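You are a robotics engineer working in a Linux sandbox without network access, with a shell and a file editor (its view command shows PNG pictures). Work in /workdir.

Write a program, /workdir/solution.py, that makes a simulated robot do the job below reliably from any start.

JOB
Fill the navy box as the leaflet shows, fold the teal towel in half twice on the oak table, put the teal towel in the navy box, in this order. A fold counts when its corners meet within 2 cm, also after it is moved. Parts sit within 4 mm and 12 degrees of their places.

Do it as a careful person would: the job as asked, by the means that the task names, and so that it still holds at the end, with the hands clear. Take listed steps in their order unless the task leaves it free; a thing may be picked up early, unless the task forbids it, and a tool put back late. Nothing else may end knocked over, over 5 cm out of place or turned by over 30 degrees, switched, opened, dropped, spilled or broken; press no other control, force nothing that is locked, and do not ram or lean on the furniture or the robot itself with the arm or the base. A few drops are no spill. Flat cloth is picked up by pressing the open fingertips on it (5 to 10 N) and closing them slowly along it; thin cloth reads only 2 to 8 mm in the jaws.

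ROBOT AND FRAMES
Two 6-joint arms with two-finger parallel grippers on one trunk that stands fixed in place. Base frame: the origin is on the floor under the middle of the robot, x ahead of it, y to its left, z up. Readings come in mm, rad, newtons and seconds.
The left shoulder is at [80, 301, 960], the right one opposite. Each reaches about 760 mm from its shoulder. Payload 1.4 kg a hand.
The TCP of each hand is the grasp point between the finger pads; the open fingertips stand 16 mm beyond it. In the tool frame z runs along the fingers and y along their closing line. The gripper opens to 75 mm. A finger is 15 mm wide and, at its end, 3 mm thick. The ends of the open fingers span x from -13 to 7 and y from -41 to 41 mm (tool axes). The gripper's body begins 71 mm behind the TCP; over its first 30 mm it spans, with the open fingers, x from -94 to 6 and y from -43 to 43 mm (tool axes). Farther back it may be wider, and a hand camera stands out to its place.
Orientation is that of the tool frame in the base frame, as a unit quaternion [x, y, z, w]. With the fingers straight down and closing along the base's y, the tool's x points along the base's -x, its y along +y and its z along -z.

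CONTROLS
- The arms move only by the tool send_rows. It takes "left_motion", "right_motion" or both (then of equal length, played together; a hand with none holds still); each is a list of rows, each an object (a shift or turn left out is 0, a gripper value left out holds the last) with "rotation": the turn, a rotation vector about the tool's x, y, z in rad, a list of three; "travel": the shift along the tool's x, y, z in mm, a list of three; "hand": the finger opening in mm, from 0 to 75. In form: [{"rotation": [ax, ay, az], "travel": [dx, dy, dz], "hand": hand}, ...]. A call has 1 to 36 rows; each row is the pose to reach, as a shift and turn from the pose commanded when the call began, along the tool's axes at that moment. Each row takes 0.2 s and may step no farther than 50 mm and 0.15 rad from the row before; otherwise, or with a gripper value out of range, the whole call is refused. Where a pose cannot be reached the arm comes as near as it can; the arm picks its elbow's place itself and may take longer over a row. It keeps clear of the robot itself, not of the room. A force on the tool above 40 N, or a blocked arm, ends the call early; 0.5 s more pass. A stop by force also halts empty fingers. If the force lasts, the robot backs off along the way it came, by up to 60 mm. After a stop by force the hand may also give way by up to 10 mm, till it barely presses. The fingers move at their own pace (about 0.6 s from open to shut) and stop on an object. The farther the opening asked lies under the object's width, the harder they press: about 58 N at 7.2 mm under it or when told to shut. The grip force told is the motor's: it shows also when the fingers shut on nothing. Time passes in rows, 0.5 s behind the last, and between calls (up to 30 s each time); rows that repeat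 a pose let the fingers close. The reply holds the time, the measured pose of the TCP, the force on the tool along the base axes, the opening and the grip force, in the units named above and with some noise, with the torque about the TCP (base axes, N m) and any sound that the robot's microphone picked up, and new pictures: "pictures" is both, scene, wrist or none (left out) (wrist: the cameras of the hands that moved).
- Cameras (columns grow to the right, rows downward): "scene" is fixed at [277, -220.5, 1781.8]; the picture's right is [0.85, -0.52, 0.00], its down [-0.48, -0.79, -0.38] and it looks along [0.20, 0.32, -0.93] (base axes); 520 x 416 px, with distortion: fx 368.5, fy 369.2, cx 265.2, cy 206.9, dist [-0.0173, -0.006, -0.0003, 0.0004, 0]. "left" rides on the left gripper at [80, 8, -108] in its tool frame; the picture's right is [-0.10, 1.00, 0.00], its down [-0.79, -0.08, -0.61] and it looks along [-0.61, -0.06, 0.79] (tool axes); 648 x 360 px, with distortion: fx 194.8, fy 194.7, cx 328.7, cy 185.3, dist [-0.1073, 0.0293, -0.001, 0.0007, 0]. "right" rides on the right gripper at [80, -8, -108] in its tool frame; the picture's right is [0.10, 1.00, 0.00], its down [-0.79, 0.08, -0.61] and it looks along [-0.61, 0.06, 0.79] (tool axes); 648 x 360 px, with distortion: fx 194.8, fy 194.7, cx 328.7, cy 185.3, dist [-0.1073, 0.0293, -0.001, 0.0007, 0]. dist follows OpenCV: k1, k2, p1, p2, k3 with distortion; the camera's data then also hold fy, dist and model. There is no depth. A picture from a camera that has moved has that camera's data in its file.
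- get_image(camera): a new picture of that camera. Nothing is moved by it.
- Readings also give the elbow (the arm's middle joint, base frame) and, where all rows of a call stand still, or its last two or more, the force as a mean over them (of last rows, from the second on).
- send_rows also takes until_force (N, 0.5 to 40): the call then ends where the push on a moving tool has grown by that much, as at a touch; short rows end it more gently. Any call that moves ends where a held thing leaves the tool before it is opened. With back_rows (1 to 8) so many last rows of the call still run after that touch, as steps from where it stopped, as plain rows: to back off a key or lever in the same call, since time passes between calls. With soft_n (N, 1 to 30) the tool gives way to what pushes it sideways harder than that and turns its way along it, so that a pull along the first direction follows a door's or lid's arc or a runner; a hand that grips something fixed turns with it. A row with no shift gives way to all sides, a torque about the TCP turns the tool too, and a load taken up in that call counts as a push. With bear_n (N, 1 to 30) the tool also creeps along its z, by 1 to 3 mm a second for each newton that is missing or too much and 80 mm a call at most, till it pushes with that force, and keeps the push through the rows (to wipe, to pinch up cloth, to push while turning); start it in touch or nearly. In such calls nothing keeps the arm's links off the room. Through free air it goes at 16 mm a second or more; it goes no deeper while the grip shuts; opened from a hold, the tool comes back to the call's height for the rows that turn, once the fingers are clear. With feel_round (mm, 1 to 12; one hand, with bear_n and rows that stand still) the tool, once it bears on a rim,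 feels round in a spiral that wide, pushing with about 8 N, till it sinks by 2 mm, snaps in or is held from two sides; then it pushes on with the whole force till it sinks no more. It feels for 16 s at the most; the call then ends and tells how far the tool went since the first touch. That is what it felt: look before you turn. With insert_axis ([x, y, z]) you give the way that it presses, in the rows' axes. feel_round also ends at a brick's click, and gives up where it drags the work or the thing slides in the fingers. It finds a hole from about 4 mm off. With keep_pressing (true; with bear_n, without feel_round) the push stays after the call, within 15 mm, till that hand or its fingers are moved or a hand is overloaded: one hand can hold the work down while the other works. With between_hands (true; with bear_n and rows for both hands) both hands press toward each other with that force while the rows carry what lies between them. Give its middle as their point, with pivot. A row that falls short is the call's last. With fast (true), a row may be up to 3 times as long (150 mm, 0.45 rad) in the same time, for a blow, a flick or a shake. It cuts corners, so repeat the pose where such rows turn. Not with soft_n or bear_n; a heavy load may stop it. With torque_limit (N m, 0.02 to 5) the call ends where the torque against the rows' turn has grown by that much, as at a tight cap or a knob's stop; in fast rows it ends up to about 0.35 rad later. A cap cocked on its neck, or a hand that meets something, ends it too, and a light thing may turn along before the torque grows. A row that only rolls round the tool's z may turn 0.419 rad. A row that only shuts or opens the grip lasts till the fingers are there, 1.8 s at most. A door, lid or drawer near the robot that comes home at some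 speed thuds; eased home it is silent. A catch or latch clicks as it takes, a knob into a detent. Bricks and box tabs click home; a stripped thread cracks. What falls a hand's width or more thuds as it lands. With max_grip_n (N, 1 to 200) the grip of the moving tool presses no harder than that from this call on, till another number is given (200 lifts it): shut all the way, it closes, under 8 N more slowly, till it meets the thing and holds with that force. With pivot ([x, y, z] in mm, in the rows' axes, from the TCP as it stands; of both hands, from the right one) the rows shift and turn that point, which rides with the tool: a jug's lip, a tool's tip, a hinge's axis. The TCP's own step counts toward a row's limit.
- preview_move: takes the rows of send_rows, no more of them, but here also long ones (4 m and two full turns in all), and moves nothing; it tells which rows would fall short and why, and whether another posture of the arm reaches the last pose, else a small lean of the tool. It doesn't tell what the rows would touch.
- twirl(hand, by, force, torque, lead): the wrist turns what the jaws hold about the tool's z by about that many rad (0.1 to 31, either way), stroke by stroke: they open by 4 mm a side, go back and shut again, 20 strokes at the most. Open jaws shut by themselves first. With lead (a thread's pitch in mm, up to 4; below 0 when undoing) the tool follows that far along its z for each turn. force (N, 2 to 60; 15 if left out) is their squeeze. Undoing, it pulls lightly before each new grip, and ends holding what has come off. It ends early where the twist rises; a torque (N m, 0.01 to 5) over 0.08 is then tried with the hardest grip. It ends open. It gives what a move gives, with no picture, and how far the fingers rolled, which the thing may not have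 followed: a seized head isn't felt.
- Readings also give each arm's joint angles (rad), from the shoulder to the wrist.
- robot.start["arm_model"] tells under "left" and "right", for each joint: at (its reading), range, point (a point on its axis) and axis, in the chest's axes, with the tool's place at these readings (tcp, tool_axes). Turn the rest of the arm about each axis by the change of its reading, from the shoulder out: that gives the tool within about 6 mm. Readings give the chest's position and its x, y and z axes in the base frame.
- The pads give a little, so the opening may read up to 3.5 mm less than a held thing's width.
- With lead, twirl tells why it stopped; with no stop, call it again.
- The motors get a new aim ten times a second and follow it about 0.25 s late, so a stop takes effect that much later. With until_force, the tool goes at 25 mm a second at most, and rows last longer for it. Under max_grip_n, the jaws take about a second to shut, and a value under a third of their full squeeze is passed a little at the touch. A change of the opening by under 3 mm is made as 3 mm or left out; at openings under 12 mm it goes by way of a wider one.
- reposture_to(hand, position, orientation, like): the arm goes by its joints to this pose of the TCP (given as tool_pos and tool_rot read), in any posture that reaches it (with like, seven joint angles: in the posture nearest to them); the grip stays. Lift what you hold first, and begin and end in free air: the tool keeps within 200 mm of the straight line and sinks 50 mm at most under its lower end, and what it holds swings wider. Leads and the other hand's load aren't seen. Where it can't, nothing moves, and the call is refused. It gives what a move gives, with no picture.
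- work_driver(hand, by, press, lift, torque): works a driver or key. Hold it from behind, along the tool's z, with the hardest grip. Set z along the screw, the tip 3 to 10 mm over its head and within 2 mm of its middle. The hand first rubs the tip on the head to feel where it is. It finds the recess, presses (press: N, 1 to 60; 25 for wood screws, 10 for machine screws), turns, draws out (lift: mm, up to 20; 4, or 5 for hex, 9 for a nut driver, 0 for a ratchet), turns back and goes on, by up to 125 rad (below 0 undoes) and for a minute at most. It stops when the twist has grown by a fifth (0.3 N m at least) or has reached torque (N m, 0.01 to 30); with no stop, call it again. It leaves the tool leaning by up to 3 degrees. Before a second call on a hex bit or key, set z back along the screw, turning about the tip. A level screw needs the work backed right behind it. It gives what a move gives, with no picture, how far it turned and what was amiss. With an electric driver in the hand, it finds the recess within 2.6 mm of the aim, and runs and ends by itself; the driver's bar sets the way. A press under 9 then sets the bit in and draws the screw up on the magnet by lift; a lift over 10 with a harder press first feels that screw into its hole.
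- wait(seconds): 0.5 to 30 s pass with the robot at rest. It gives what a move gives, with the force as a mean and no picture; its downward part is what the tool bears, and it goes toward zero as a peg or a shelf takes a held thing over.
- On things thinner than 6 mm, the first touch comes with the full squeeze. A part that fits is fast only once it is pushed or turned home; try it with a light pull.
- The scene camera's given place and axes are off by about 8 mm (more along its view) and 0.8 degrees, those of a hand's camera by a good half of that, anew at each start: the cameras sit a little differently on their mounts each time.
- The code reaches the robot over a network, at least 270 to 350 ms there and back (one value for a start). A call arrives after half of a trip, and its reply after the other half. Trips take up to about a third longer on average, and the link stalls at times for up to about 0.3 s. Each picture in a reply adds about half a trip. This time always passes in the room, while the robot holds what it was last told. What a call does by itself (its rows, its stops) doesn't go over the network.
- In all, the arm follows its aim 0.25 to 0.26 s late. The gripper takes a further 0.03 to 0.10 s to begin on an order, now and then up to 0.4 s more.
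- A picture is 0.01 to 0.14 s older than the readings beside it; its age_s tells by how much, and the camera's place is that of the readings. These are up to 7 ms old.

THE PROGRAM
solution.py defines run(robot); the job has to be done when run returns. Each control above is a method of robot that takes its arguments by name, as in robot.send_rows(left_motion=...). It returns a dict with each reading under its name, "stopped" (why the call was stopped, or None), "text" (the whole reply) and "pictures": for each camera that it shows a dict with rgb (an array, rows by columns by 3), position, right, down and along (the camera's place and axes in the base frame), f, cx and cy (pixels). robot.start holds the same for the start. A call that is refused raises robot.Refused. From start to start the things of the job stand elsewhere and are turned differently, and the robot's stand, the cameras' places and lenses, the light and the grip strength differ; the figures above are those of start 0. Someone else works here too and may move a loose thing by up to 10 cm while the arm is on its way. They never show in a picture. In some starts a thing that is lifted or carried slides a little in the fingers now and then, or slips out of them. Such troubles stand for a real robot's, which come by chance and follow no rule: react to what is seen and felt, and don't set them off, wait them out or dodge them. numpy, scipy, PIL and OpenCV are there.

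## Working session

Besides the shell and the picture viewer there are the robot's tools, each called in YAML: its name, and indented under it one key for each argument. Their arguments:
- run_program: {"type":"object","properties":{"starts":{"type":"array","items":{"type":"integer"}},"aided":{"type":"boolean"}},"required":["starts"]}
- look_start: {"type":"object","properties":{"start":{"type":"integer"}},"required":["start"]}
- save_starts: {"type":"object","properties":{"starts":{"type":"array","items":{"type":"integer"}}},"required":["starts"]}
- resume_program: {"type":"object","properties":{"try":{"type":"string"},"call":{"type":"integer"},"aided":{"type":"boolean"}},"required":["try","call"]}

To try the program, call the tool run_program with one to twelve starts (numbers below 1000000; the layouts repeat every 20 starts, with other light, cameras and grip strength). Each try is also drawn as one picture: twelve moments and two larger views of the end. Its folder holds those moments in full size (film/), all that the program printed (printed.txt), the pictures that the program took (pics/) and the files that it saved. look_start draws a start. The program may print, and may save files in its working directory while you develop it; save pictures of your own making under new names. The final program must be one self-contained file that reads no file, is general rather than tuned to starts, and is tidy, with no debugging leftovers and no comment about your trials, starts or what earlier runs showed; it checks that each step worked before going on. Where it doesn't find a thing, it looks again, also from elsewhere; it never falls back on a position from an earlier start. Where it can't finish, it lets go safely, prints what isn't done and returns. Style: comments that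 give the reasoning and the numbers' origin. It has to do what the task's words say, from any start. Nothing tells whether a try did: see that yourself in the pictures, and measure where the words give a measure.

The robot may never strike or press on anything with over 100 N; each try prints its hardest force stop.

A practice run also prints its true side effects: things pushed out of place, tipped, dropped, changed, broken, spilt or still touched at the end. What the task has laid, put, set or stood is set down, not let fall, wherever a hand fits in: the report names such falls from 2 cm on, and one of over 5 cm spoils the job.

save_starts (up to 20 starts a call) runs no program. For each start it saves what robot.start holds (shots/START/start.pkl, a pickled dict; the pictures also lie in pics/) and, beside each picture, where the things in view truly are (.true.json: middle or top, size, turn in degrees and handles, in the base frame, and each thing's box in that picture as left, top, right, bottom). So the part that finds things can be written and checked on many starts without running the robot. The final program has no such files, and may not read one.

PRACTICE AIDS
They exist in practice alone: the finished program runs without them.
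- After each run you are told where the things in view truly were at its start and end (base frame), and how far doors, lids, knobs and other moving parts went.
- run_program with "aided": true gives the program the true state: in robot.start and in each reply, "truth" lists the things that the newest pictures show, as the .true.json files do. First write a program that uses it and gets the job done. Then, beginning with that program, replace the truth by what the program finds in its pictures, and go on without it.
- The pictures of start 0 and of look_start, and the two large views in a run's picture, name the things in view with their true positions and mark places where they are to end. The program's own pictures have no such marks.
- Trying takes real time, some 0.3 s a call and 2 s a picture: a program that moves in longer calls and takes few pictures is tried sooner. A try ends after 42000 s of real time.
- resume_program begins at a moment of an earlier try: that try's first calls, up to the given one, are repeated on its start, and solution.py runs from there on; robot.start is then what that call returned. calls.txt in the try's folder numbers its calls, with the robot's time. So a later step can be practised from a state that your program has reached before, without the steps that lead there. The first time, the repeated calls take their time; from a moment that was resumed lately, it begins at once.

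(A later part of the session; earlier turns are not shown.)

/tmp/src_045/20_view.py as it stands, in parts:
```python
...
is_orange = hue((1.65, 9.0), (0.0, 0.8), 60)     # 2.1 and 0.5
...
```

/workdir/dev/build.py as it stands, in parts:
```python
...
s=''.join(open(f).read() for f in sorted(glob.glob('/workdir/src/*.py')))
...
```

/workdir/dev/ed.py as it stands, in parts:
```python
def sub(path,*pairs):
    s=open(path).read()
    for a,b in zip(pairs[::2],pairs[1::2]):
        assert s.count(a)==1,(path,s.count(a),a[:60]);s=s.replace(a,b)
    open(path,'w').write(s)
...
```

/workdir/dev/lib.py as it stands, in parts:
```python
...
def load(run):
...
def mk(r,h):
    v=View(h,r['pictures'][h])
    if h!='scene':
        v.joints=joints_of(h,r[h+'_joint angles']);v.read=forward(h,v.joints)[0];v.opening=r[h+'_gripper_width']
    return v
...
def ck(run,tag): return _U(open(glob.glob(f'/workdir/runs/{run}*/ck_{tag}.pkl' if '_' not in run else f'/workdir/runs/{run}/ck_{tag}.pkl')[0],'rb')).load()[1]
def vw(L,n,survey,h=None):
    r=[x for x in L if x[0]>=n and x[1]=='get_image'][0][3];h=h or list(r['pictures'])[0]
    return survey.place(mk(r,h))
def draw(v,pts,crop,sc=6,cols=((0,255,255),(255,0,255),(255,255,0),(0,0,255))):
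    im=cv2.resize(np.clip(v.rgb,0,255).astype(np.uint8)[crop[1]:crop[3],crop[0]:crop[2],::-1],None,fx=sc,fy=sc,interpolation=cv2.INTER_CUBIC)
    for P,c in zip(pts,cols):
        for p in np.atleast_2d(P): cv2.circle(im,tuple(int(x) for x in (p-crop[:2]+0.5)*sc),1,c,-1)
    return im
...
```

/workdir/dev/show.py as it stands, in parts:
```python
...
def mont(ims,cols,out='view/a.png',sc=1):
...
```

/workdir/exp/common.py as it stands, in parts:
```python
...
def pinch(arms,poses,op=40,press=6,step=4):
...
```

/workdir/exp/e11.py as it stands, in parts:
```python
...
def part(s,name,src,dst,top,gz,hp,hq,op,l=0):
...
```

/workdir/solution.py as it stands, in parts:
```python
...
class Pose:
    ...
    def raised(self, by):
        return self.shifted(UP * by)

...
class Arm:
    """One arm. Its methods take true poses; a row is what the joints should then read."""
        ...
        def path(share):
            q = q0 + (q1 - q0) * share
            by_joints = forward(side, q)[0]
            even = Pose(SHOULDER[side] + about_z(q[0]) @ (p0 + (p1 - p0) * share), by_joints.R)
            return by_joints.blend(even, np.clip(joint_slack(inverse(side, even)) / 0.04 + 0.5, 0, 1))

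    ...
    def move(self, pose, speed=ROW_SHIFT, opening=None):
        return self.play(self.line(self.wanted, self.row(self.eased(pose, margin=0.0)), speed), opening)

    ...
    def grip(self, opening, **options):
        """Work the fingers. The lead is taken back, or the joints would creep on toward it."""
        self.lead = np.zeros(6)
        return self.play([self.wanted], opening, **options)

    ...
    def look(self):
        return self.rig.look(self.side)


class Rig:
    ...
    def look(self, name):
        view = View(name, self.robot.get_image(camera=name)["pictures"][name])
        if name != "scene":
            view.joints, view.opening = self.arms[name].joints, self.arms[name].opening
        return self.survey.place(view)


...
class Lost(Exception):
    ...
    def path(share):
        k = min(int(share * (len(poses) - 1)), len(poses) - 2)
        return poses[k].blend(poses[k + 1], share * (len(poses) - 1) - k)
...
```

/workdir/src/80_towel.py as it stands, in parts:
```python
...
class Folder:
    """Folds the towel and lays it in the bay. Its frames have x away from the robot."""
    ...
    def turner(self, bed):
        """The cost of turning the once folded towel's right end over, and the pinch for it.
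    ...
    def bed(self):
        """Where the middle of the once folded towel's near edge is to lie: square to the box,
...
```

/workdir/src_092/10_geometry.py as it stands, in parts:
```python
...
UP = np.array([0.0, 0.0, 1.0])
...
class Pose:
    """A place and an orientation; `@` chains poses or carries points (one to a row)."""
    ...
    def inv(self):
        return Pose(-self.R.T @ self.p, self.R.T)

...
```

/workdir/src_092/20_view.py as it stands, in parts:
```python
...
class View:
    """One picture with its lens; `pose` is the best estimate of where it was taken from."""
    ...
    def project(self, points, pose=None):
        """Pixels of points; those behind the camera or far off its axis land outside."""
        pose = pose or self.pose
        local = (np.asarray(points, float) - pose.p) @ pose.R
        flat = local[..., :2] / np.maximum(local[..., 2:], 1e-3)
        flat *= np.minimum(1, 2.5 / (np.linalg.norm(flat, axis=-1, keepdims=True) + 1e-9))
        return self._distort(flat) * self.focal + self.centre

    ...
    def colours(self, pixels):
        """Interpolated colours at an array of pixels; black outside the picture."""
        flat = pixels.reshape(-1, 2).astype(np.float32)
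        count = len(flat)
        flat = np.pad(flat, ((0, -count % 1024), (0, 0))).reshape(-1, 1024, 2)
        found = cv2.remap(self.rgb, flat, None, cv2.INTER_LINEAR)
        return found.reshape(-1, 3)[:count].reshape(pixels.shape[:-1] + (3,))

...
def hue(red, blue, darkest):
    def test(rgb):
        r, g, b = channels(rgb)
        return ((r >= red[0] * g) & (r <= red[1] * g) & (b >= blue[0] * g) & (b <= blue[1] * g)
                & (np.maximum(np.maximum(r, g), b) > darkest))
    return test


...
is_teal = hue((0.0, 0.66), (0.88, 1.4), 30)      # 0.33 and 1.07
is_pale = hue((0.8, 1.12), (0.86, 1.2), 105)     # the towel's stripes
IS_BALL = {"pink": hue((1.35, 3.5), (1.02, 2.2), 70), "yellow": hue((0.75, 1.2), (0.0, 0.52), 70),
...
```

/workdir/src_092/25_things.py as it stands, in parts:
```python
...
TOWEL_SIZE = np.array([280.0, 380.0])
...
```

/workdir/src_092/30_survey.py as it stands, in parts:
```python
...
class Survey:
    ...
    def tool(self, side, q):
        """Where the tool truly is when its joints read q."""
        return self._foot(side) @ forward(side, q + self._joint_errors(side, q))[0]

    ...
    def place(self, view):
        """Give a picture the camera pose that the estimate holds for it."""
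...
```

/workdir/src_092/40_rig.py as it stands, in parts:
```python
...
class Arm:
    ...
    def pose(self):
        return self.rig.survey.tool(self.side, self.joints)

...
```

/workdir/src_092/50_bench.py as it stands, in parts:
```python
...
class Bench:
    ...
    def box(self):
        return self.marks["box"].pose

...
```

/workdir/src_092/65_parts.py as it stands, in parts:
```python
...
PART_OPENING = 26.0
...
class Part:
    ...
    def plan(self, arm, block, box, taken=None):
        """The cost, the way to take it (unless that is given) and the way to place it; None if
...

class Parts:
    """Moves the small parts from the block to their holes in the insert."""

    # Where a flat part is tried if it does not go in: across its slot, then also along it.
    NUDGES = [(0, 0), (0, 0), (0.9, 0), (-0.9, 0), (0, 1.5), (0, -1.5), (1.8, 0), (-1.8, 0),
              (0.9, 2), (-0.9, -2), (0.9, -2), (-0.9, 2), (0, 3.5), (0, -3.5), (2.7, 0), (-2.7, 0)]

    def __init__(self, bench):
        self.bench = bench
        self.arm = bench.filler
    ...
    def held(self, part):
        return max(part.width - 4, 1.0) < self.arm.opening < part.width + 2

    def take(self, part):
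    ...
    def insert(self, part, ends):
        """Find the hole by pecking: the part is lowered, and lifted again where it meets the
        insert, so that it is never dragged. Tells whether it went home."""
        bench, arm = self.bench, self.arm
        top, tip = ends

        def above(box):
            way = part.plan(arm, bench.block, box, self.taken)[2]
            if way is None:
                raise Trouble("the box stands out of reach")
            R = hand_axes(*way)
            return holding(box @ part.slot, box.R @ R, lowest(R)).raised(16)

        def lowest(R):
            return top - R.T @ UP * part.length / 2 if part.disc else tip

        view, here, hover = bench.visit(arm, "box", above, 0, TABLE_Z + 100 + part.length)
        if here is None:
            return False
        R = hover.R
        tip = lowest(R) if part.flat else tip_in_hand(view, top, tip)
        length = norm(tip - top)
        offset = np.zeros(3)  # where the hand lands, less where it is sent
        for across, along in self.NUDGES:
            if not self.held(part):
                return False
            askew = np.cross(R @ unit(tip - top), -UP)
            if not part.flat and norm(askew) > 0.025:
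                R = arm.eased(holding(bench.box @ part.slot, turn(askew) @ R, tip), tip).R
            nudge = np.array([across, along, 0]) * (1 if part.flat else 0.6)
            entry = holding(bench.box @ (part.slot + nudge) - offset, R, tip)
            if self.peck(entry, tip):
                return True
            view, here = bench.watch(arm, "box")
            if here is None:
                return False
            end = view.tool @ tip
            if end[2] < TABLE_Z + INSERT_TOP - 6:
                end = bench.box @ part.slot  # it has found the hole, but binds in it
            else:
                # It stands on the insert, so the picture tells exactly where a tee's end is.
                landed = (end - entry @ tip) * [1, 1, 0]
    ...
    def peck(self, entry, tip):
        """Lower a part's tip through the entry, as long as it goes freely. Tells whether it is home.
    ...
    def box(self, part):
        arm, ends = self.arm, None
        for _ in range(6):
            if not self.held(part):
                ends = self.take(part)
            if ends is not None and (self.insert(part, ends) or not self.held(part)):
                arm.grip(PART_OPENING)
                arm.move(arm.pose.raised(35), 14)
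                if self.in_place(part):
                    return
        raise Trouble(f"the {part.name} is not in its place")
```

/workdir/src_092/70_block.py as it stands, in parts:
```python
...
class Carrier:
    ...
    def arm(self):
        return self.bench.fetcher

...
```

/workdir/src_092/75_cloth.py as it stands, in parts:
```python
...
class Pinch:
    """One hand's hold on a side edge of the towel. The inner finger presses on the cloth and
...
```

```bash
cd /workdir && cat > dev/t318.py <<'E'
from lib import *
def old(self, bed):
    ends = [bed @ Pose([0, y, 0]) for y in (90, -TOWEL_SIZE[1] / 2)]
    pinches = [Pinch(arm, 1, 2) for arm in self.rig.arms.values()]
    options = [(sum(pinch.plan(end) for end in ends)-3, pinch) for pinch in pinches]
    return min(options, key=lambda option: option[0])
new=Folder.turner
f=ck('090_start218','t1');m=f.bench.marks['box']
for x in(400,450,500,515,550):
  for y in(-685,-560,-480,-430,-390,-360,-335):
    m.pose=Pose([x,y,740]);o=[]
    for t in(old,new):
        Folder.turner=t;bed=f.bed();c,p=f.turner(bed);q=Pinch(f.bench.filler,1,4);q.plan(bed)
        o.append(f"more {(f.bench.box.inv()@bed.p)[1]-385:4.0f} {p.arm.side[0]} {c-3:.2f} {p.lean:.2f}/{p.heading} stack {q.lean:.2f}/{q.heading}")
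    print(f.bench.box.p[:2].round(),' || '.join(o))
E
python3 dev/t318.py; grep -n "def box\|def block\|def watch" -A7 src/50_bench.py | head -50; sed -n '/def visit/,/^    def [a-z]/p' src/50_bench.py
```

```text
[ 400. -685.] more    0 r 0.00 0.20/0.0 stack 0.20/0.0 || more    0 r 0.00 0.20/0.0 stack 0.20/0.0
[ 400. -560.] more    0 r 0.00 0.20/0.0 stack 0.20/0.0 || more    0 r 0.06 0.20/0.0 stack 0.20/0.0
[ 400. -480.] more    0 r 0.00 0.20/0.0 stack 0.20/0.0 || more    0 r 0.96 0.20/0.0 stack 0.20/0.0
[ 400. -430.] more    0 r 0.00 0.20/0.0 stack 0.20/0.0 || more  100 l 1.05 0.45/-0.2 stack 0.20/0.0
[ 400. -390.] more    0 r 0.00 0.20/0.0 stack 0.20/0.0 || more  100 l 0.15 0.35/0.0 stack 0.20/0.0
[ 400. -360.] more    0 r 0.00 0.20/0.0 stack 0.20/0.0 || more  100 l 0.00 0.20/0.0 stack 0.20/0.0
[ 400. -335.] more   75 l 0.00 0.20/0.0 stack 0.20/0.0 || more   75 l 0.00 0.20/0.0 stack 0.20/0.0
[ 450. -685.] more    0 r 0.00 0.20/0.0 stack 0.20/0.0 || more    0 r 0.00 0.20/0.0 stack 0.20/0.0
[ 450. -560.] more    0 r 0.00 0.20/0.0 stack 0.20/0.0 || more    0 r 0.06 0.20/0.0 stack 0.20/0.0
[ 450. -480.] more    0 r 0.00 0.20/0.0 stack 0.20/0.0 || more    0 r 0.96 0.20/0.0 stack 0.20/0.0
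[ 450. -430.] more    0 r 0.00 0.20/0.0 stack 0.20/0.0 || more  100 l 1.05 0.45/-0.2 stack 0.20/0.0
[ 450. -390.] more    0 r 0.00 0.20/0.0 stack 0.20/0.0 || more  100 l 0.15 0.35/0.0 stack 0.20/0.0
[ 450. -360.] more    0 r 0.00 0.20/0.0 stack 0.20/0.0 || more  100 l 0.00 0.20/0.0 stack 0.20/0.0
[ 450. -335.] more   75 l 0.00 0.20/0.0 stack 0.20/0.0 || more   75 l 0.00 0.20/0.0 stack 0.20/0.0
[ 500. -685.] more    0 r 0.00 0.20/0.0 stack 0.20/0.0 || more    0 r 0.00 0.20/0.0 stack 0.20/0.0
[ 500. -560.] more    0 r 0.00 0.20/0.0 stack 0.20/0.0 || more    0 r 0.48 0.20/0.0 stack 0.20/0.0
[ 500. -480.] more    0 r 0.00 0.20/0.0 stack 0.20/0.0 || more    0 r 1.32 0.20/0.0 stack 0.20/0.0
[ 500. -430.] more    0 r 0.00 0.20/0.0 stack 0.20/0.0 || more  100 l 1.15 0.55/-0.2 stack 0.20/0.0
[ 500. -390.] more    0 r 0.00 0.20/0.0 stack 0.20/0.0 || more  100 l 0.30 0.50/0.0 stack 0.20/0.0
[ 500. -360.] more    0 r 0.15 0.20/0.0 stack 0.20/0.0 || more  100 l 0.15 0.35/0.0 stack 0.30/0.0
[ 500. -335.] more  100 l 0.05 0.25/0.0 stack 0.40/0.0 || more  100 l 0.05 0.25/0.0 stack 0.40/0.0
[ 515. -685.] more    0 r 0.00 0.20/0.0 stack 0.20/0.0 || more    0 r 0.00 0.20/0.0 stack 0.20/0.0
[ 515. -560.] more    0 r 0.00 0.20/0.0 stack 0.20/0.0 || more    0 r 0.60 0.20/0.0 stack 0.20/0.0
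[ 515. -480.] more    0 r 0.00 0.20/0.0 stack 0.20/0.0 || more    0 r 1.38 0.20/0.0 stack 0.20/0.0
[ 515. -430.] more    0 r 0.00 0.20/0.0 stack 0.20/0.0 || more  100 l 1.20 0.60/-0.2 stack 0.20/0.0
[ 515. -390.] more    0 r 0.05 0.20/0.0 stack 0.20/0.0 || more  100 l 0.35 0.55/0.0 stack 0.25/0.0
[ 515. -360.] more    0 r 0.20 0.20/0.0 stack 0.20/0.0 || more  100 l 0.20 0.40/0.0 stack 0.35/0.0
[ 515. -335.] more  100 l 0.10 0.30/0.0 stack 0.50/0.0 || more  100 l 0.10 0.30/0.0 stack 0.50/0.0
[ 550. -685.] more    0 r 0.00 0.20/0.0 stack 0.20/0.0 || more    0 r 0.00 0.20/0.0 stack 0.20/0.0
[ 550. -560.] more    0 r 0.00 0.20/0.0 stack 0.20/0.0 || more    0 r 0.90 0.20/0.0 stack 0.20/0.0
[ 550. -480.] more    0 r 0.00 0.20/0.0 stack 0.20/0.0 || more    0 r 1.68 0.20/0.0 stack 0.20/0.0
[ 550. -430.] more    0 r 0.05 0.20/0.0 stack 0.20/0.0 || more  100 l 1.95 0.55/-0.4 stack 0.25/0.0
[ 550. -390.] more    0 r 0.20 0.20/0.0 stack 0.20/0.0 || more  100 l 0.45 0.65/0.0 stack 0.40/0.0
[ 550. -360.] more    0 r 0.35 0.20/0.0 stack 0.20/0.0 || more  100 l 0.35 0.55/0.0 stack 0.50/0.0
[ 550. -335.] more  100 l 0.20 0.40/0.0 stack 0.65/0.0 || more  100 l 0.20 0.40/0.0 stack 0.65/0.0
5:def box_distance(points, pose, low, high):
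6-    """Distance of points from a box that spans low to high in the frame of a pose."""
7-    local = pose.inv() @ points
8-    return np.linalg.norm(np.maximum(np.maximum(low - local, local - high), 0), axis=-1)
9-
10-
11-def hand_spheres(opening):
12-    """Spheres round the upper fingers, the gripper's body and the camera: x, y, z, radius."""
--
31:    def box(self):
32-        return self.marks["box"].pose
33-
34-    @property
35:    def block(self):
36-        return self.marks["block"].pose
37-
38-    def raised_hand(self, arm, bearing, distance, lean):
39-        """A pose 22 cm over the table, from which the hand's camera overlooks much of it."""
40-        return arm.eased(Pose(SHOULDER[arm.side] + about_z(bearing) @ [distance, 0, 0], hand_axes(bearing, lean)))
41-
42-    def nearer_arm(self, point):
--
172:    def watch(self, arm, name):
173-        """Look at the box or the block from where the arm is. Gives the picture and the thing's
174-        pose as this arm's readings need it, or None if it is not in sight."""
175-        view, mark = arm.look(), self.marks[name]
176-        balls = self.balls.values()
177-        sighting = mark.spot(view, balls=balls) or mark.spot(view, 24, balls=balls)
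178-        if not sighting:
179-            pose = LANDMARKS[name][1](view)
    def visit(self, arm, name, pose_for, opening=None, height=SAFE_Z):
        """Go to a pose that depends on where the box or the block stands, and follow the thing
        if it has been moved. Gives what watch gives and that pose, corrected alike; or nothing
        but None where the way was cut short."""
        self.make_way_for(arm)
        for _ in range(4):
            before = self.marks[name].pose
            pose = pose_for(before)
            if not arm.travel(pose, opening, height):
                return None, None, None
            view, here = self.watch(arm, name)
            if here is None:
                self.find_again(name)
            elif norm(here.p - before.p) < 12:
                return view, here, here @ before.inv() @ pose
        raise Trouble(f"lost sight of the {name}")

    def room(self, pose, opening, but=None):
```

```bash
cd /workdir; cat > dev/t318.py <<'E'
from lib import *
def view(f):
    j=json.load(open(f[:-4]+'.json'));j['rgb']=cv2.imread(f)[...,::-1];v=View('right',j)
    m=Pose([80,-8,-108],Rotation.from_matrix(np.array([[.1,1,0],[-.79,.08,-.61],[-.61,.06,.79]]).T).as_matrix());v.tool=v.pose@m.inv();return v
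for f in('runs/094_start314/pics/236_right.png','runs/095_start314/pics/238_right.png'):
    v=view(f);r=np.arange(-10,50,4.);c=v.colours(v.project(v.tool@(np.array([-7.5,0,-1])-r[:,None]*UP)))
    print(' '.join(f'{int(a)}:{",".join(str(int(x)) for x in b)}' for a,b in zip(r,c)))
isor=hue((1.6,9),(0,1.0),20)
out=[]
for d in sorted(glob.glob('runs/089_*')+glob.glob('runs/090_*')):
    run=d.split('/')[-1];S=ck(run,'parts')[0].rig.survey;o=[];cs=[]
    for n,name,kw,r in load(run):
        if name=='get_image' and 'right' in r['pictures'] and 9.5<r['right_gripper_width']<11 and r['right_finger_force']>20 and r['right_tool_pos'][1]<-100 and len(o)<4:
            v=S.place(mk(r,'right'));rr=np.arange(-10,50.);c=v.colours(v.project(v.tool@(np.array([-7.5,0,-1])-rr[:,None]*UP)))
            o.append((int(rr[isor(c)].max(initial=-99)),r['right_gripper_width']));cs.append(c[3])
    print(run[-3:],o,np.round(np.mean(cs,0)))
E
python3 dev/t318.py
```

```text
-10:38,26,22 -6:39,25,20 -2:40,27,22 2:37,25,21 6:36,24,20 10:31,20,18 14:29,20,18 18:29,20,19 22:37,22,17 26:51,26,14 30:38,18,10 34:25,12,9 38:24,21,23 42:21,19,23 46:23,21,23
-10:40,16,5 -6:36,14,5 -2:34,17,7 2:49,46,36 6:49,49,40 10:50,50,41 14:57,58,46 18:64,65,52 22:68,68,57 26:50,50,42 30:34,36,33 34:29,33,31 38:27,31,30 42:28,32,30 46:25,28,28
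200 [(0, 10.2), (1, 10.2), (0, 10.5), (2, 10.2)] [52. 21.  8.]
201 [(-1, 10.2), (-1, 10.2), (-2, 10.4), (-1, 10.4)] [50. 22. 10.]
202 [(1, 10.3), (1, 10.3), (-1, 10.3), (-1, 10.3)] [59. 24.  6.]
203 [(1, 10.2), (1, 10.2), (2, 10.2), (-1, 10.2)] [33. 14.  5.]
204 [(0, 10.9), (0, 10.9), (2, 10.9), (2, 10.9)] [28. 13.  7.]
205 [(4, 10.5), (4, 10.5), (-2, 10.7), (-3, 10.7)] [44. 20. 11.]
206 [(1, 10.1), (1, 10.1), (1, 10.1), (-2, 10.1)] [26. 14.  9.]
207 [(-4, 10.3), (-1, 10.3), (0, 10.3), (0, 10.3)] [63. 28.  9.]
208 [(1, 10.7), (1, 10.7), (-2, 10.4), (-2, 10.4)] [60. 24.  7.]
209 [(2, 10.1), (-1, 10.5), (0, 10.5), (-5, 10.5)] [52. 20.  4.]
210 [(0, 10.2), (-4, 10.2), (-3, 10.2), (-3, 10.4)] [35. 13.  4.]
211 [(-1, 10.9), (0, 10.4), (-1, 10.6), (-1, 10.9)] [43. 19.  8.]
212 [(-2, 10.3), (3, 10.0), (3, 10.0), (-1, 10.3)] [65. 28.  9.]
213 [(0, 10.1), (0, 10.1), (-4, 10.1), (-4, 10.1)] [40. 19.  8.]
214 [(-2, 10.3), (1, 10.3), (1, 10.3), (1, 10.3)] [63. 29. 13.]
215 [(2, 10.4), (1, 10.4), (1, 10.2), (3, 10.2)] [49. 21.  5.]
216 [(0, 10.3), (0, 10.6), (3, 9.8), (-1, 10.1)] [39. 17.  9.]
217 [(-4, 10.4), (1, 10.4), (-2, 10.4), (0, 10.3)] [53. 23.  9.]
218 [(-1, 10.8), (-1, 10.8), (-4, 10.8), (-3, 10.6)] [43. 18.  5.]
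219 [(3, 10.3), (3, 10.3), (0, 10.5), (1, 10.5)] [48. 18.  5.]
220 [(1, 10.6), (0, 10.8), (2, 10.6), (1, 10.6)] [49. 19.  6.]
221 [(-3, 10.5), (-2, 10.5), (0, 10.1), (1, 10.1)] [47. 20.  6.]
234 [(1, 10.0), (1, 10.0), (-2, 10.5), (-2, 10.5)] [35. 14.  5.]
237 [(-2, 10.3), (-1, 10.3), (-1, 10.3), (-3, 10.5)] [39. 20. 14.]
```

```bash
cd /workdir && python3 - <<'E'
import sys;sys.path.insert(0,'dev')
from ed import *
sub('src/20_view.py','''is_pale = hue(''','''is_orange = hue((1.6, 9.0), (0.0, 1.0), 15)      # a tee in the fingers' shade: 2.3 and 0.4
is_pale = hue(''')
sub('src/65_parts.py',
'''class Parts:
    """Moves the small''','''def tee_slide(view, top):
    """How far a held tee's head lies up the fingers from `top` (tool frame), told by its back rim."""
    slides = np.arange(50.0)
    rim = top + np.array([[(-6, y, -slide) for y in (-2, 0, 2)] for slide in slides])
    return slides[is_orange(view.colours(view.project(view.tool @ rim))).any(1)].max(initial=0)


class Parts:
    """Moves the small''',
'''        return max(part.width - 4, 1.0) < self.arm.opening < part.width + 2
''','''        return 1.0 < self.arm.opening < part.width + 2

    def slid(self, part):
        """Whether a tee's head has slid up off the pads; on them it reads 3.5 mm small at most."""
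        return not part.flat and self.arm.opening < part.width - 3.5
''',
'''        top, tip = ends

        def above(box):''','''        top, tip = ends
        had_slid = self.slid(part)

        def same_hold():
            return self.held(part) and self.slid(part) == had_slid

        def above(box):''',
'''            if not self.held(part):
                return False
            askew''','''            if not same_hold():
                return False
            askew''',
'''            if self.peck(entry, tip):
                return True
''','''            if self.peck(entry, tip):
                return same_hold()  # else the hand may have sunk freely because the part gave way
''',
'''            if ends is not None and (self.insert(part, ends) or not self.held(part)):
                arm.grip(PART_OPENING)
                arm.move(arm.pose.raised(35), 14)
''','''            if ends is None:
                continue
            if self.slid(part):
                ends = ends - UP * tee_slide(arm.look(), ends[0])
            if self.insert(part, ends) or not self.held(part):
                # Fingers that reach far down a tee have little room beside the next one.
                arm.grip(16 if self.slid(part) else PART_OPENING)
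                arm.move(arm.pose.raised(35 - min(ends[0, 2], 0)), 14)
''')
E
cat > exp/deep.py <<'E'
# experiment: grasp the tees far down, but tell the program that it holds them as usual
_tk=Parts.take
def _take2(s,part):
    if part.flat: return _tk(s,part)
    d={'tee 1':30,'tee 2':30,'tee 3':26,'tee 4':33}[part.name]
    _ap=Arm.approach
    def ap(a,pose,speed,within=2.0):
        r=_ap(a,pose,speed,within)
        if r: pose.p=(pose@Pose([0,0,d])).p; r=_ap(a,pose,speed,within)
        return r
    Arm.approach=ap
    try: e=_tk(s,part)
    finally: Arm.approach=_ap
    if e is None: return e
    say('NOTE deep',part.name,e[0].round(1),'op',s.arm.opening)
    return e+UP*d if s.slid(part) else e
Parts.take=_take2
_ts=tee_slide
def tee_slide(v,top):
    r=_ts(v,top);say('NOTE slide',r);return r
_st2=steps
def steps(bench,carrier): return _st2(bench,carrier)[:9]
E
sh dev/b.sh exp/deep.py
```

```text
2627 lines
```

run_program:
  starts: [314,7,2,17]
  aided: true

```text
start 314: the program ran to its end; ended at 424 s after 240 calls; force stops 0; side effects: none; picture: runs/097_start314/film.png
truly, at the start (base frame, mm): white gift ball middle [672.0, 378.0, 761.0], turned -27.0 degrees; yellow gift ball middle [424.0, 549.0, 761.0], turned -74.0 degrees; pink gift ball middle [599.0, 331.0, 761.0], turned 121.0 degrees; orange golf tee middle [319.0, 345.0, 781.0], turned -90.0 degrees; orange golf tee middle [354.0, 346.0, 781.0], turned -90.0 degrees; orange golf tee middle [390.0, 346.0, 781.0], turned -90.0 degrees; orange golf tee middle [426.0, 346.0, 781.0], turned -90.0 degrees; silver pitch repairer middle [474.0, 345.0, 782.0], turned -90.0 degrees; red ball marker middle [524.0, 345.0, 766.0], turned -90.0 degrees; teal towel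 middle [508.0, 72.0, 743.0], its own corners [[360.0, 267.0, 743.0], [368.0, -114.0, 743.0], [647.0, -118.0, 743.0], [638.0, 263.0, 745.0]], 100% lying open; oak table top [590.0, 50.0, 740.0], turned -90.0 degrees; navy box top [511.0, -285.0, 746.0], turned -90.0 degrees; wooden stock block middle [425.0, 382.0, 751.0], turned -90.0 degrees; navy box middle [450.0, -285.0, 757.0], turned -90.0 degrees
truly, at the end (base frame, mm): white gift ball middle [377.0, -210.0, 777.0], turned -177.0 degrees; yellow gift ball middle [377.0, -285.0, 777.0], turned 115.0 degrees; pink gift ball middle [377.0, -360.0, 777.0], turned -33.0 degrees; orange golf tee middle [318.0, 344.0, 781.0], turned -105.0 degrees; orange golf tee middle [354.0, 344.0, 781.0], turned -95.0 degrees; orange golf tee middle [386.0, 348.0, 781.0], turned -105.0 degrees; orange golf tee middle [426.0, 344.0, 781.0], turned -92.0 degrees; silver pitch repairer middle [474.0, 346.0, 782.0], turned -90.0 degrees; red ball marker middle [522.0, 345.0, 766.0], turned -89.0 degrees; teal towel middle [508.0, 72.0, 743.0], its own corners [[360.0, 267.0, 743.0], [368.0, -114.0, 743.0], [647.0, -118.0, 743.0], [638.0, 263.0, 745.0]], 100% lying open; oak table top [590.0, 50.0, 740.0], turned -90.0 degrees; navy box top [511.0, -285.0, 746.0], turned -90.0 degrees; wooden stock block middle [423.0, 383.0, 751.0], turned -90.0 degrees; navy box middle [450.0, -285.0, 757.0], turned -90.0 degrees
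Not done: box tee 1 (the tee 1 is not in its place); box tee 2; box tee 3; box tee 4

start 7: the program ran to its end; ended at 283 s after 142 calls; force stops 0; side effects: none; picture: runs/097_start7/film.png
truly, at the start (base frame, mm): white gift ball middle [679.0, 74.0, 761.0], turned -90.0 degrees; yellow gift ball middle [656.0, -32.0, 761.0], turned 56.0 degrees; pink gift ball middle [439.0, 84.0, 761.0], turned -15.0 degrees; orange golf tee middle [280.0, -72.0, 781.0], turned -88.0 degrees; orange golf tee middle [315.0, -70.0, 781.0], turned -88.0 degrees; orange golf tee middle [351.0, -68.0, 781.0], turned -88.0 degrees; orange golf tee middle [387.0, -67.0, 781.0], turned -88.0 degrees; silver pitch repairer middle [435.0, -65.0, 782.0], turned -88.0 degrees; red ball marker middle [485.0, -63.0, 766.0], turned -88.0 degrees; teal towel middle [435.0, -338.0, 743.0], its own corners [[302.0, -132.0, 743.0], [282.0, -512.0, 743.0], [559.0, -538.0, 743.0], [580.0, -158.0, 745.0]], 100% lying open; oak table top [590.0, -350.0, 740.0], turned -90.0 degrees; navy box top [511.0, -685.0, 746.0], turned -90.0 degrees; wooden stock block middle [384.0, -30.0, 751.0], turned -88.0 degrees
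truly, at the end (base frame, mm): white gift ball middle [377.0, -610.0, 777.0], turned 107.0 degrees; yellow gift ball middle [377.0, -685.0, 777.0], turned 62.0 degrees; pink gift ball middle [377.0, -760.0, 777.0], turned -68.0 degrees; orange golf tee middle [280.0, -72.0, 781.0], turned -88.0 degrees; orange golf tee middle [316.0, -70.0, 781.0], turned -88.0 degrees; orange golf tee middle [352.0, -68.0, 781.0], turned -88.0 degrees; orange golf tee middle [388.0, -66.0, 781.0], turned -88.0 degrees; silver pitch repairer middle [437.0, -65.0, 782.0], turned -88.0 degrees; red ball marker middle [485.0, -63.0, 766.0], turned -88.0 degrees; teal towel middle [435.0, -338.0, 743.0], its own corners [[302.0, -132.0, 743.0], [282.0, -512.0, 743.0], [559.0, -538.0, 743.0], [580.0, -158.0, 745.0]], 100% lying open; oak table top [590.0, -350.0, 740.0], turned -90.0 degrees; navy box top [511.0, -685.0, 746.0], turned -90.0 degrees; navy box middle [450.0, -685.0, 757.0], turned -90.0 degrees
Not done: box tee 1 (the tee 1 is not in its place); box tee 2; box tee 3; box tee 4

start 2: the program ran to its end; ended at 509 s after 276 calls; force stops 0; side effects: none; picture: runs/097_start2/film.png
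truly, at the start (base frame, mm): white gift ball middle [267.0, 434.0, 761.0], turned -61.0 degrees; yellow gift ball middle [591.0, 507.0, 761.0], turned -176.0 degrees; pink gift ball middle [339.0, 548.0, 761.0], turned 150.0 degrees; orange golf tee middle [350.0, 321.0, 781.0], turned -92.0 degrees; orange golf tee middle [386.0, 322.0, 781.0], turned -92.0 degrees; orange golf tee middle [422.0, 320.0, 781.0], turned -92.0 degrees; orange golf tee middle [458.0, 319.0, 781.0], turned -92.0 degrees; silver pitch repairer middle [506.0, 317.0, 782.0], turned -92.0 degrees; red ball marker middle [556.0, 315.0, 766.0], turned -92.0 degrees; teal towel middle [381.0, 89.0, 743.0], its own corners [[245.0, 292.0, 743.0], [230.0, -88.0, 743.0], [508.0, -109.0, 743.0], [523.0, 271.0, 745.0]], 100% lying open; oak table top [540.0, 50.0, 740.0], turned -90.0 degrees; navy box top [461.0, -285.0, 746.0], turned -90.0 degrees; navy box middle [400.0, -285.0, 757.0], turned -90.0 degrees; wooden stock block middle [458.0, 356.0, 751.0], turned -92.0 degrees
truly, at the end (base frame, mm): white gift ball middle [327.0, -210.0, 777.0], turned 115.0 degrees; yellow gift ball middle [327.0, -285.0, 777.0], turned 25.0 degrees; pink gift ball middle [327.0, -360.0, 777.0], turned -44.0 degrees; orange golf tee middle [268.0, -274.0, 781.0], turned -70.0 degrees; orange golf tee middle [269.0, -244.0, 781.0], turned -132.0 degrees; orange golf tee middle [267.0, -212.0, 781.0], turned -125.0 degrees; orange golf tee middle [267.0, -182.0, 781.0], turned -107.0 degrees; silver pitch repairer middle [508.0, 317.0, 782.0], turned -92.0 degrees; red ball marker middle [558.0, 315.0, 766.0], turned -92.0 degrees; teal towel middle [381.0, 89.0, 743.0], its own corners [[245.0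, 292.0, 743.0], [231.0, -88.0, 743.0], [508.0, -109.0, 743.0], [523.0, 271.0, 745.0]], 100% lying open; oak table top [540.0, 50.0, 740.0], turned -90.0 degrees; navy box top [461.0, -285.0, 746.0], turned -90.0 degrees; navy box middle [400.0, -285.0, 757.0], turned -90.0 degrees; wooden stock block middle [458.0, 356.0, 751.0], turned -92.0 degrees
Done.

start 17: the program ran to its end; ended at 500 s after 269 calls; force stops 0; side effects: none; picture: runs/097_start17/film.png
truly, at the start (base frame, mm): white gift ball middle [365.0, 292.0, 761.0], turned -100.0 degrees; yellow gift ball middle [588.0, 487.0, 761.0], turned 61.0 degrees; pink gift ball middle [456.0, 528.0, 761.0], turned -142.0 degrees; orange golf tee middle [443.0, 314.0, 781.0], turned -85.0 degrees; orange golf tee middle [478.0, 318.0, 781.0], turned -85.0 degrees; orange golf tee middle [513.0, 321.0, 781.0], turned -85.0 degrees; orange golf tee middle [549.0, 324.0, 781.0], turned -85.0 degrees; silver pitch repairer middle [597.0, 327.0, 782.0], turned -85.0 degrees; red ball marker middle [647.0, 332.0, 766.0], turned -85.0 degrees; teal towel middle [576.0, 66.0, 743.0], its own corners [[437.0, 267.0, 743.0], [429.0, -113.0, 743.0], [706.0, -129.0, 743.0], [714.0, 251.0, 745.0]], 100% lying open; oak table top [690.0, 50.0, 740.0], turned -90.0 degrees; navy box top [611.0, -285.0, 746.0], turned -90.0 degrees; navy box middle [550.0, -285.0, 757.0], turned -90.0 degrees; wooden stock block middle [545.0, 360.0, 751.0], turned -85.0 degrees
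truly, at the end (base frame, mm): white gift ball middle [477.0, -210.0, 777.0], turned -100.0 degrees; yellow gift ball middle [477.0, -285.0, 777.0], turned 42.0 degrees; pink gift ball middle [477.0, -360.0, 777.0], turned 174.0 degrees; orange golf tee middle [419.0, -275.0, 781.0], turned -162.0 degrees; orange golf tee middle [419.0, -243.0, 781.0], turned -141.0 degrees; orange golf tee middle [419.0, -211.0, 781.0], turned -135.0 degrees; orange golf tee middle [419.0, -180.0, 781.0], turned -120.0 degrees; silver pitch repairer middle [590.0, 328.0, 782.0], turned -85.0 degrees; red ball marker middle [643.0, 334.0, 766.0], turned -85.0 degrees; teal towel middle [576.0, 66.0, 743.0], its own corners [[437.0, 267.0, 743.0], [428.0, -114.0, 743.0], [706.0, -129.0, 743.0], [714.0, 251.0, 745.0]], 100% lying open; oak table top [690.0, 50.0, 740.0], turned -90.0 degrees; navy box top [611.0, -285.0, 746.0], turned -90.0 degrees; wooden stock block middle [541.0, 361.0, 751.0], turned -85.0 degrees; navy box middle [550.0, -285.0, 757.0], turned -90.0 degrees
Done.
```

```bash
cd /workdir && for s in 2 17; do echo == $s; sed -n '/checkpoint balls/,$p' runs/097_start$s/out.txt | grep -E "NOTE|lastmiss|Parts.insert" | sed 's/lastmiss None//' | cut -c1-120; done; for s in 314 7; do echo == $s; sed -n '/checkpoint balls/,$p' runs/097_start$s/out.txt | head -9 | cut -c1-170; done
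```

```text
== 2
[163 312] NOTE deep tee 1 [ -2.5   0.  -31.6] op 7.2
[164 312] NOTE slide 29.0
[169 324]     tip [-5.6, -2.3, 39.3] True at [-1.1, -0.5, -20.1] F [-0.2 -0.7  1.2]
[169 324] Parts.insert (tee 1,[[-2.5, 0.0, -30.6], [-3.6, 0.0, 39.4]]) -> True w7.0
[182 344] NOTE deep tee 2 [ -0.8   0.  -30.7] op 7.5
[183 344] NOTE slide 31.0
[188 356]     tip [-5.5, -2.8, 38.1] True at [-1.7, -1.4, -19.6] F [-1.7 -0.5  2.3]
[188 356] Parts.insert (tee 2,[[-0.8, 0.0, -31.7], [-2.0, 0.0, 38.3]]) -> True w7.5
[201 376] NOTE deep tee 3 [ -1.1   0.  -26.8] op 7.8
[202 376] NOTE slide 43.0
[205 386]     tip [11.9, -1.7, 25.0] False at [-11.9, 2.0, 14.7] F [-1.6 -0.2 26.1]
[207 390]     tip [2.4, -1.3, 42.2] False at [-1.7, -0.7, 0.1] F [-0.6  0.3  9.2]
[211 398]     tip [2.5, -1.6, 42.5] True at [-2.5, 0.2, -19.6] F [-0.6  0.1  3.6]
[211 398] Parts.insert (tee 3,[[-1.1, 0.0, -43.8], [0.3, 0.0, 26.2]]) -> True w7.8
[235 438] NOTE deep tee 4 [ -3.5   0.  -37. ] op 6.4
[236 438] NOTE slide 34.0
[239 447]     tip [-5.3, 6.9, 31.6] False at [-1.4, -1.2, -0.4] F [-0.4  1.2  6.2]
[243 454]     tip [-16.4, -0.3, 31.1] True at [-2.4, -0.5, -15.9] F [ 0.2 -0.6  5.9]
[243 454] Parts.insert (tee 4,[[-3.5, 0.0, -38.0], [-18.1, 0.0, 30.4]]) -> True w6.4
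== 17
[161 311] NOTE deep tee 1 [ -2.9   0.  -32. ] op 7.2
[162 311] NOTE slide 25.0
[166 321]     tip [8.4, 3.8, 42.0] False at [-1.0, 1.1, -3.8] F [ 0.8 -0.2  4.8]
[168 326]     tip [9.5, 2.9, 39.8] False at [-0.9, -0.7, -1.5] F [0.1 1.  5.4]
[172 333]     tip [9.6, 2.7, 39.8] True at [-1.1, 1.0, -19.9] F [ 0.4  0.2 -0.7]
[172 333] Parts.insert (tee 1,[[-2.9, 0.0, -27.0], [11.4, 0.0, 41.6]]) -> True w7.0
[187 356] NOTE deep tee 2 [ -1.9   0.  -29.9] op 7.5
[188 356] NOTE slide 28.0
[193 367]     tip [2.4, 2.1, 41.9] True at [0.4, 1.5, -19.8] F [ 0.4 -0.1 -0.8]
[193 367] Parts.insert (tee 2,[[-1.9, 0.0, -27.9], [4.8, 0.0, 41.8]]) -> True w7.5
[206 389] NOTE deep tee 3 [ -1.8   0.  -26.2] op 7.8
[207 389] NOTE slide 26.0
[212 401]     tip [-9.0, -2.4, 43.4] True at [-1.6, -0.2, -20.9] F [-0.9  0.2  0.9]
[212 401] Parts.insert (tee 3,[[-1.8, 0.0, -26.2], [-3.7, 0.0, 43.8]]) -> True w7.8
[226 423] NOTE deep tee 4 [ -1.6   0.  -34.4] op 6.5
[227 423] NOTE slide 33.0
[230 432]     tip [-4.4, 2.8, 35.5] False at [-0.8, -0.9, -0.9] F [0.  0.8 3.3]
[232 436]     tip [-4.0, 3.1, 34.0] False at [-0.7, -0.4, 0.1] F [0.7 0.7 3.8]
[236 444]     tip [-3.9, 3.1, 33.9] True at [-0.5, 0.7, -16.2] F [0.3 0.3 1.8]
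[236 444] Parts.insert (tee 4,[[-1.6, 0.0, -34.4], [-2.4, 0.0, 35.6]]) -> True w6.5
== 314
[163 307] checkpoint balls
[165 310]    head [4.7, -4.9, -0.0]
[167 312]    head [0.1, 0.4, -0.0]
[168 315] Arm.approach (P[439.4 -62.6 824. ]y-147.0,8,2.00) -> True [-0.7, -1.3, -0.3] [-0.8 -0.1  0.4] droop[0.0, 0.0, 0.0]
[169 316] Arm.approach (P[439.4 -62.2 794. ]y-147.0,8,2.00) -> False [-0.6, -0.5, 7.0] [-0.8  0.1  4.8] droop[0.0, 0.0, 0.0]
[171 319] Parts.take (tee 1) -> None w25.6
[173 321]    head [4.8, -4.4, 0.0]
[175 323]    head [-0.2, -0.0, 0.0]
[176 325] Arm.approach (P[439.  -63.5 822.7]y-146.9,8,2.00) -> True [-0.4, -0.8, -0.7] [1.5 0.5 0.5] droop[0.0, 0.0, 0.0]
== 7
[100 212] checkpoint balls
[102 217]    head [1.8, 1.5, 0.0]
[103 219] Arm.approach (P[379.8 -70.4 815. ]y-144.5,8,2.00) -> True [-1.8, 0.5, 0.0] [0.2 0.  0.4] droop[0.0, 0.0, 0.0]
[104 221] Arm.approach (P[379.7 -70.4 785. ]y-144.5,8,2.00) -> False [-0.9, -0.0, 6.3] [-2.  -0.2  4.9] droop[0.0, 0.0, 0.0]
[106 224] Parts.take (tee 1) -> None w25.5
[108 226]    head [2.4, 1.6, 0.0]
[109 228] Arm.approach (P[380.9 -70.7 815.1]y-144.6,8,2.00) -> True [-1.2, -1.1, -0.4] [-0.8 -0.9  0.3] droop[0.0, 0.0, 0.0]
[111 232] Arm.approach (P[380.9 -70.7 785.1]y-144.6,8,2.00) -> False [-0.7, -0.4, 6.7] [-2.4 -0.3  7.7] droop[1.8, 0.2, -6.4]
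[113 235] Parts.take (tee 1) -> None w25.5
```

```bash
cd /workdir && cat > dev/t318.py <<'E'
from lib import *
import re
ims=[]
for run in('097_start2','097_start17'):
    S=ck(run,'balls')[0].rig.survey;L=load(run);T=open(f'runs/{run}/out.txt').read()
    for m in re.finditer(r'\[(\d+) \d+\] NOTE deep tee . \[ *(\S+) +\S+ +(\S+) ?\]',T):
        v=vw(L,int(m[1]),S);top=np.array([float(m[2]),0,-1.]);sl=np.arange(50.)
        rim=top+np.array([[(-6,y,-s) for y in(-2,0,2)] for s in sl]);px=v.project(v.tool@rim)
        print(run,m[3],tee_slide(v,top),''.join('#' if x else '.' for x in is_orange(v.colours(px)).any(1)))
        im=draw(v,[px[::10,1]],np.array([290,130,360,280]),2.8);ims.append(np.clip(im*1.6,0,255).astype(np.uint8))
mont(ims,8)
E
python3 dev/t318.py
```

```text
097_start2 -31.6 30.0 ###############################...................
097_start2 -30.7 31.0 ################################..................
097_start2 -26.8 43.0 ##########################.................#......
097_start2 -37. 37.0 ..####################################............
097_start17 -32. 26.0 ###########################.......................
097_start17 -29.9 27.0 ############################......................
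097_start17 -26.2 25.0 ##########################........................
097_start17 -34.4 33.0 ##################################................
```

View /workdir/view/a.png

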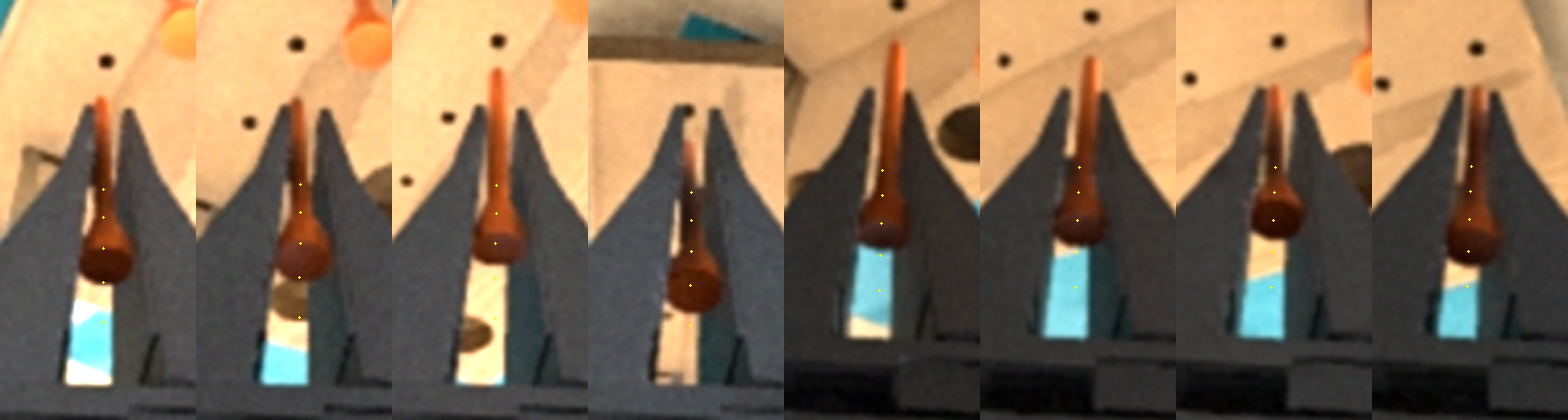

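```bash
cd /workdir && python3 - <<'E'
import sys;sys.path.insert(0,'dev')
from ed import *
sub('src/65_parts.py',
'''    return slides[is_orange(view.colours(view.project(view.tool @ rim))).any(1)].max(initial=0)
''','''    orange = is_orange(view.colours(view.project(view.tool @ rim))).any(1)
    return slides[ndimage.binary_opening(orange, np.ones(6))].max(initial=0)  # specks behind it don't count
''')
E
python3 dev/t318.py | cut -c1-26; cat src/70_block.py
```

```text
097_start2 -31.6 30.0 ####
097_start2 -30.7 31.0 ####
097_start2 -26.8 25.0 ####
097_start2 -37. 37.0 ..###
097_start17 -32. 26.0 ####
097_start17 -29.9 27.0 ###
097_start17 -26.2 25.0 ###
097_start17 -34.4 33.0 ###


# ---------------------------------------------------------------- the block

class Carrier:
    """No arm reaches both the block and the box. So one arm carries the block to the open
    towel, where the other reaches it, and puts it back when it is empty."""

    OPENING = 44.0  # one finger in the middle cup, the other outside: 22 mm of wood between

    def __init__(self, bench):
        self.bench = bench
        self.home = None  # where the block stood before it was first taken
        self.parts = PARTS  # those that it has yet to deliver

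    @property
    def arm(self):
        return self.bench.fetcher

    def grasp(self, *places):
        """The lean needed to hold the block at all these places, and the tool's pose on it."""
        for lean in np.radians([0, 6, -6, 12, 18, 24]):
            grasp = holding(np.array([2.0 + 8 * lean, 59.0, 9.5]), hand_axes(0, lean), FINGERTIP)
            if all(self.arm.slack((place @ grasp).raised(lift)) > REACH_MARGIN + 0.03
                   for place in places for lift in (0, 45)):
                return abs(lean), grasp
        return math.inf, None

    def effort(self, place):
        """How hard it is to empty the block at this place."""
        bench = self.bench
        cost = 0.0
        for part in self.parts:
            cost += part.plan(bench.filler, place, bench.box)[0] / (2 if part.flat else 8)
            if cost == math.inf:
                return cost
        return cost + min(sum(ball_axes(arm, place @ cup)[0] for arm in (bench.filler, bench.fetcher))
                          for cup in BLOCK_CUPS[:2]) / 2

    def balls_in_way(self, goal):
        """The balls that the block would strike on its way, and one that fills its middle cup."""
        block = self.bench.block

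        def in_way(ball):
            if within(block.inv() @ ball, 0, BLOCK_SIZE[:2]):
                return norm((ball - block @ BLOCK_CUPS[1])[:2]) < 16
            return any(box_distance(ball, block.blend(goal, share), -BLOCK_SIZE / 2, BLOCK_SIZE * [0.5, 0.5, 3])
                       < BALL_R + 6 for share in np.linspace(0.1, 1, 10))

        return [colour for colour, ball in self.bench.balls.items() if in_way(ball)]

    def station(self):
        """The best place for the block: well on the towel and clear of the box."""
        bench = self.bench
        corners = BLOCK_SIZE * [[0.5, 0.5, 0], [0.5, -0.5, 0], [-0.5, 0.5, 0], [-0.5, -0.5, 0]]
        best = (math.inf, None)
        for swing, x, y in itertools.product(np.radians([0, -20, 20, -40, 40]), (-25, 0, -50, 25, -75, -95),
                                             range(-100, 101, 25)):
            place = Pose(bench.towel @ [x, y, LAYER], about_z(bench.box.yaw + swing))
            if np.abs(bench.box.inv() @ (place @ corners))[:, 1].min() < BOX_SIZE[1] / 2 + 30:
                continue
            cost = 0.3 * abs(swing) + 0.003 * abs(x + 25) + 0.5 * len(self.balls_in_way(place))
            # The block may land 15 mm off; if that could put a part out of reach, it costs more.
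            farther = place.shifted(about_z(bench.filler.bearing(place.p)) @ [15, 0, 0])
            for more in (lambda: self.grasp(bench.block, place)[0], lambda: self.effort(place),
                         lambda: 0.6 * (self.effort(farther) == math.inf)):
                cost += more() if cost < best[0] else 0.0
            if cost < best[0]:
                best = (cost, place)
        if best[1] is None:
            raise Trouble("no place for the block is within reach of both arms")
        return best[1]

    def held(self):
        return 19 < self.arm.opening < 30

    def carry(self, goal):
        """One go at carrying the block; wherever it ends, it is set down and let go."""
        bench, arm = self.bench, self.arm

        def above(block):
            grasp = self.grasp(block, goal)[1]
            if grasp is None:
                raise Trouble("the block stands out of reach")
            return (block @ grasp).raised(45)

        _, here, hover = bench.visit(arm, "block", above, self.OPENING)
        if here is None:
            return
        self.home = self.home or bench.block
        taken = hover.raised(-45)
        arm.move(taken.raised(20), 14)
        arm.settle(taken.raised(20), 1.5, 9)
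        if not arm.approach(taken, 5, 2.5):
            arm.move(taken.raised(45), 12)
            return
        arm.grip(0, max_grip_n=200)
        # It is carried just clear of the towel's edge, so that a slip does no harm.
        start, hold = bench.block, arm.pose.inv() @ here
        reached = start
        for share in (0, 0, 0.3, 0.65, 1):
            pose = start.blend(goal, share).at_height(TABLE_Z + 19) @ hold.inv()
            if not (self.held() and arm.move(pose, 22 if share else 7, 0)):
                break
            reached = start.blend(goal, share)
            arm.settle(pose, 3.0)
            hold = self.in_hand(hold)
        else:
            arm.move(goal.raised(7) @ hold.inv(), 6)
            arm.settle(goal.raised(7) @ hold.inv(), 3.0)
        if self.held():
            # As the table takes the weight, the droop goes out of the arm. Wood on wood strikes
            # hard, so this is done at 12 mm a second.
            reached = bench.landmark("block", arm.pose @ hold).pose
            arm.droop = np.zeros(6)
            arm.play(arm.line(inverse(arm.side, arm.aim), arm.row(reached @ hold.inv()), 2.5), 0)
        arm.droop = np.zeros(6)
        arm.grip(self.OPENING)
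        arm.move(arm.pose.raised(45), 12)
        bench.marks["block"] = bench.landmark("block", reached)
        for colour, ball in bench.balls.items():
            if within(start.inv() @ ball, 0, BLOCK_SIZE[:2]):
                bench.balls[colour] = bench.block @ (start.inv() @ ball)
        if bench.watch(arm, "block")[1] is None:
            bench.find_again("block")

    def in_hand(self, hold):
        """The block tips a little in the fingers; see how it now hangs from the tool."""
        view = self.arm.look()
        sighting = Landmark(block_edges, view.tool @ hold).spot(view, 6, 3)
        return view.tool.inv() @ view.pose @ sighting[0].inv() if sighting else hold

    def move_to(self, goal, close_enough):
        for _ in range(7):
            in_way = self.balls_in_way(goal)
            if in_way:
                Balls(self.bench).stow(in_way[0])
                continue
            self.carry(goal)
            gap = self.bench.block.twist_to(goal)
            if norm(gap[3:5]) < close_enough and abs(gap[2]) < 0.12:
                return
        raise Trouble("the block could not be carried")

    def bring(self):
        if self.effort(self.bench.block) > 1.5:
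            self.move_to(self.station(), 15)

    def serve(self, part):
        """Bring the block again if it has come to stand where the part cannot be reached."""
        if part.plan(self.bench.filler, self.bench.block, self.bench.box)[1] is None:
            self.parts = PARTS[PARTS.index(part):]
            self.bring()

    def put_aside(self, bed):
        """Take the block off the towel, to its home or beyond: the hands need 5 cm between it
        and the towel's end, where that is to be folded."""
        bench = self.bench
        home = self.home or bench.block
        lack = TOWEL_SIZE[1] / 2 + 50 - (bed.inv() @ home @ (BLOCK_SIZE * grid(1, 1) / 2))[:, 1].min()
        places = [home.shifted(bed.R @ [x, share * max(lack, 0), 0]) for share in (1, 0.6, 0) for x in (0, -25, -50)]
        place = next((place for place in places if self.grasp(bench.block, place)[1]), home)
        if norm(place.p - bench.block.p) > 15:
            self.move_to(place, 15)

    def put_back(self):
        if self.home is not None:
            self.move_to(self.home, 12)
```

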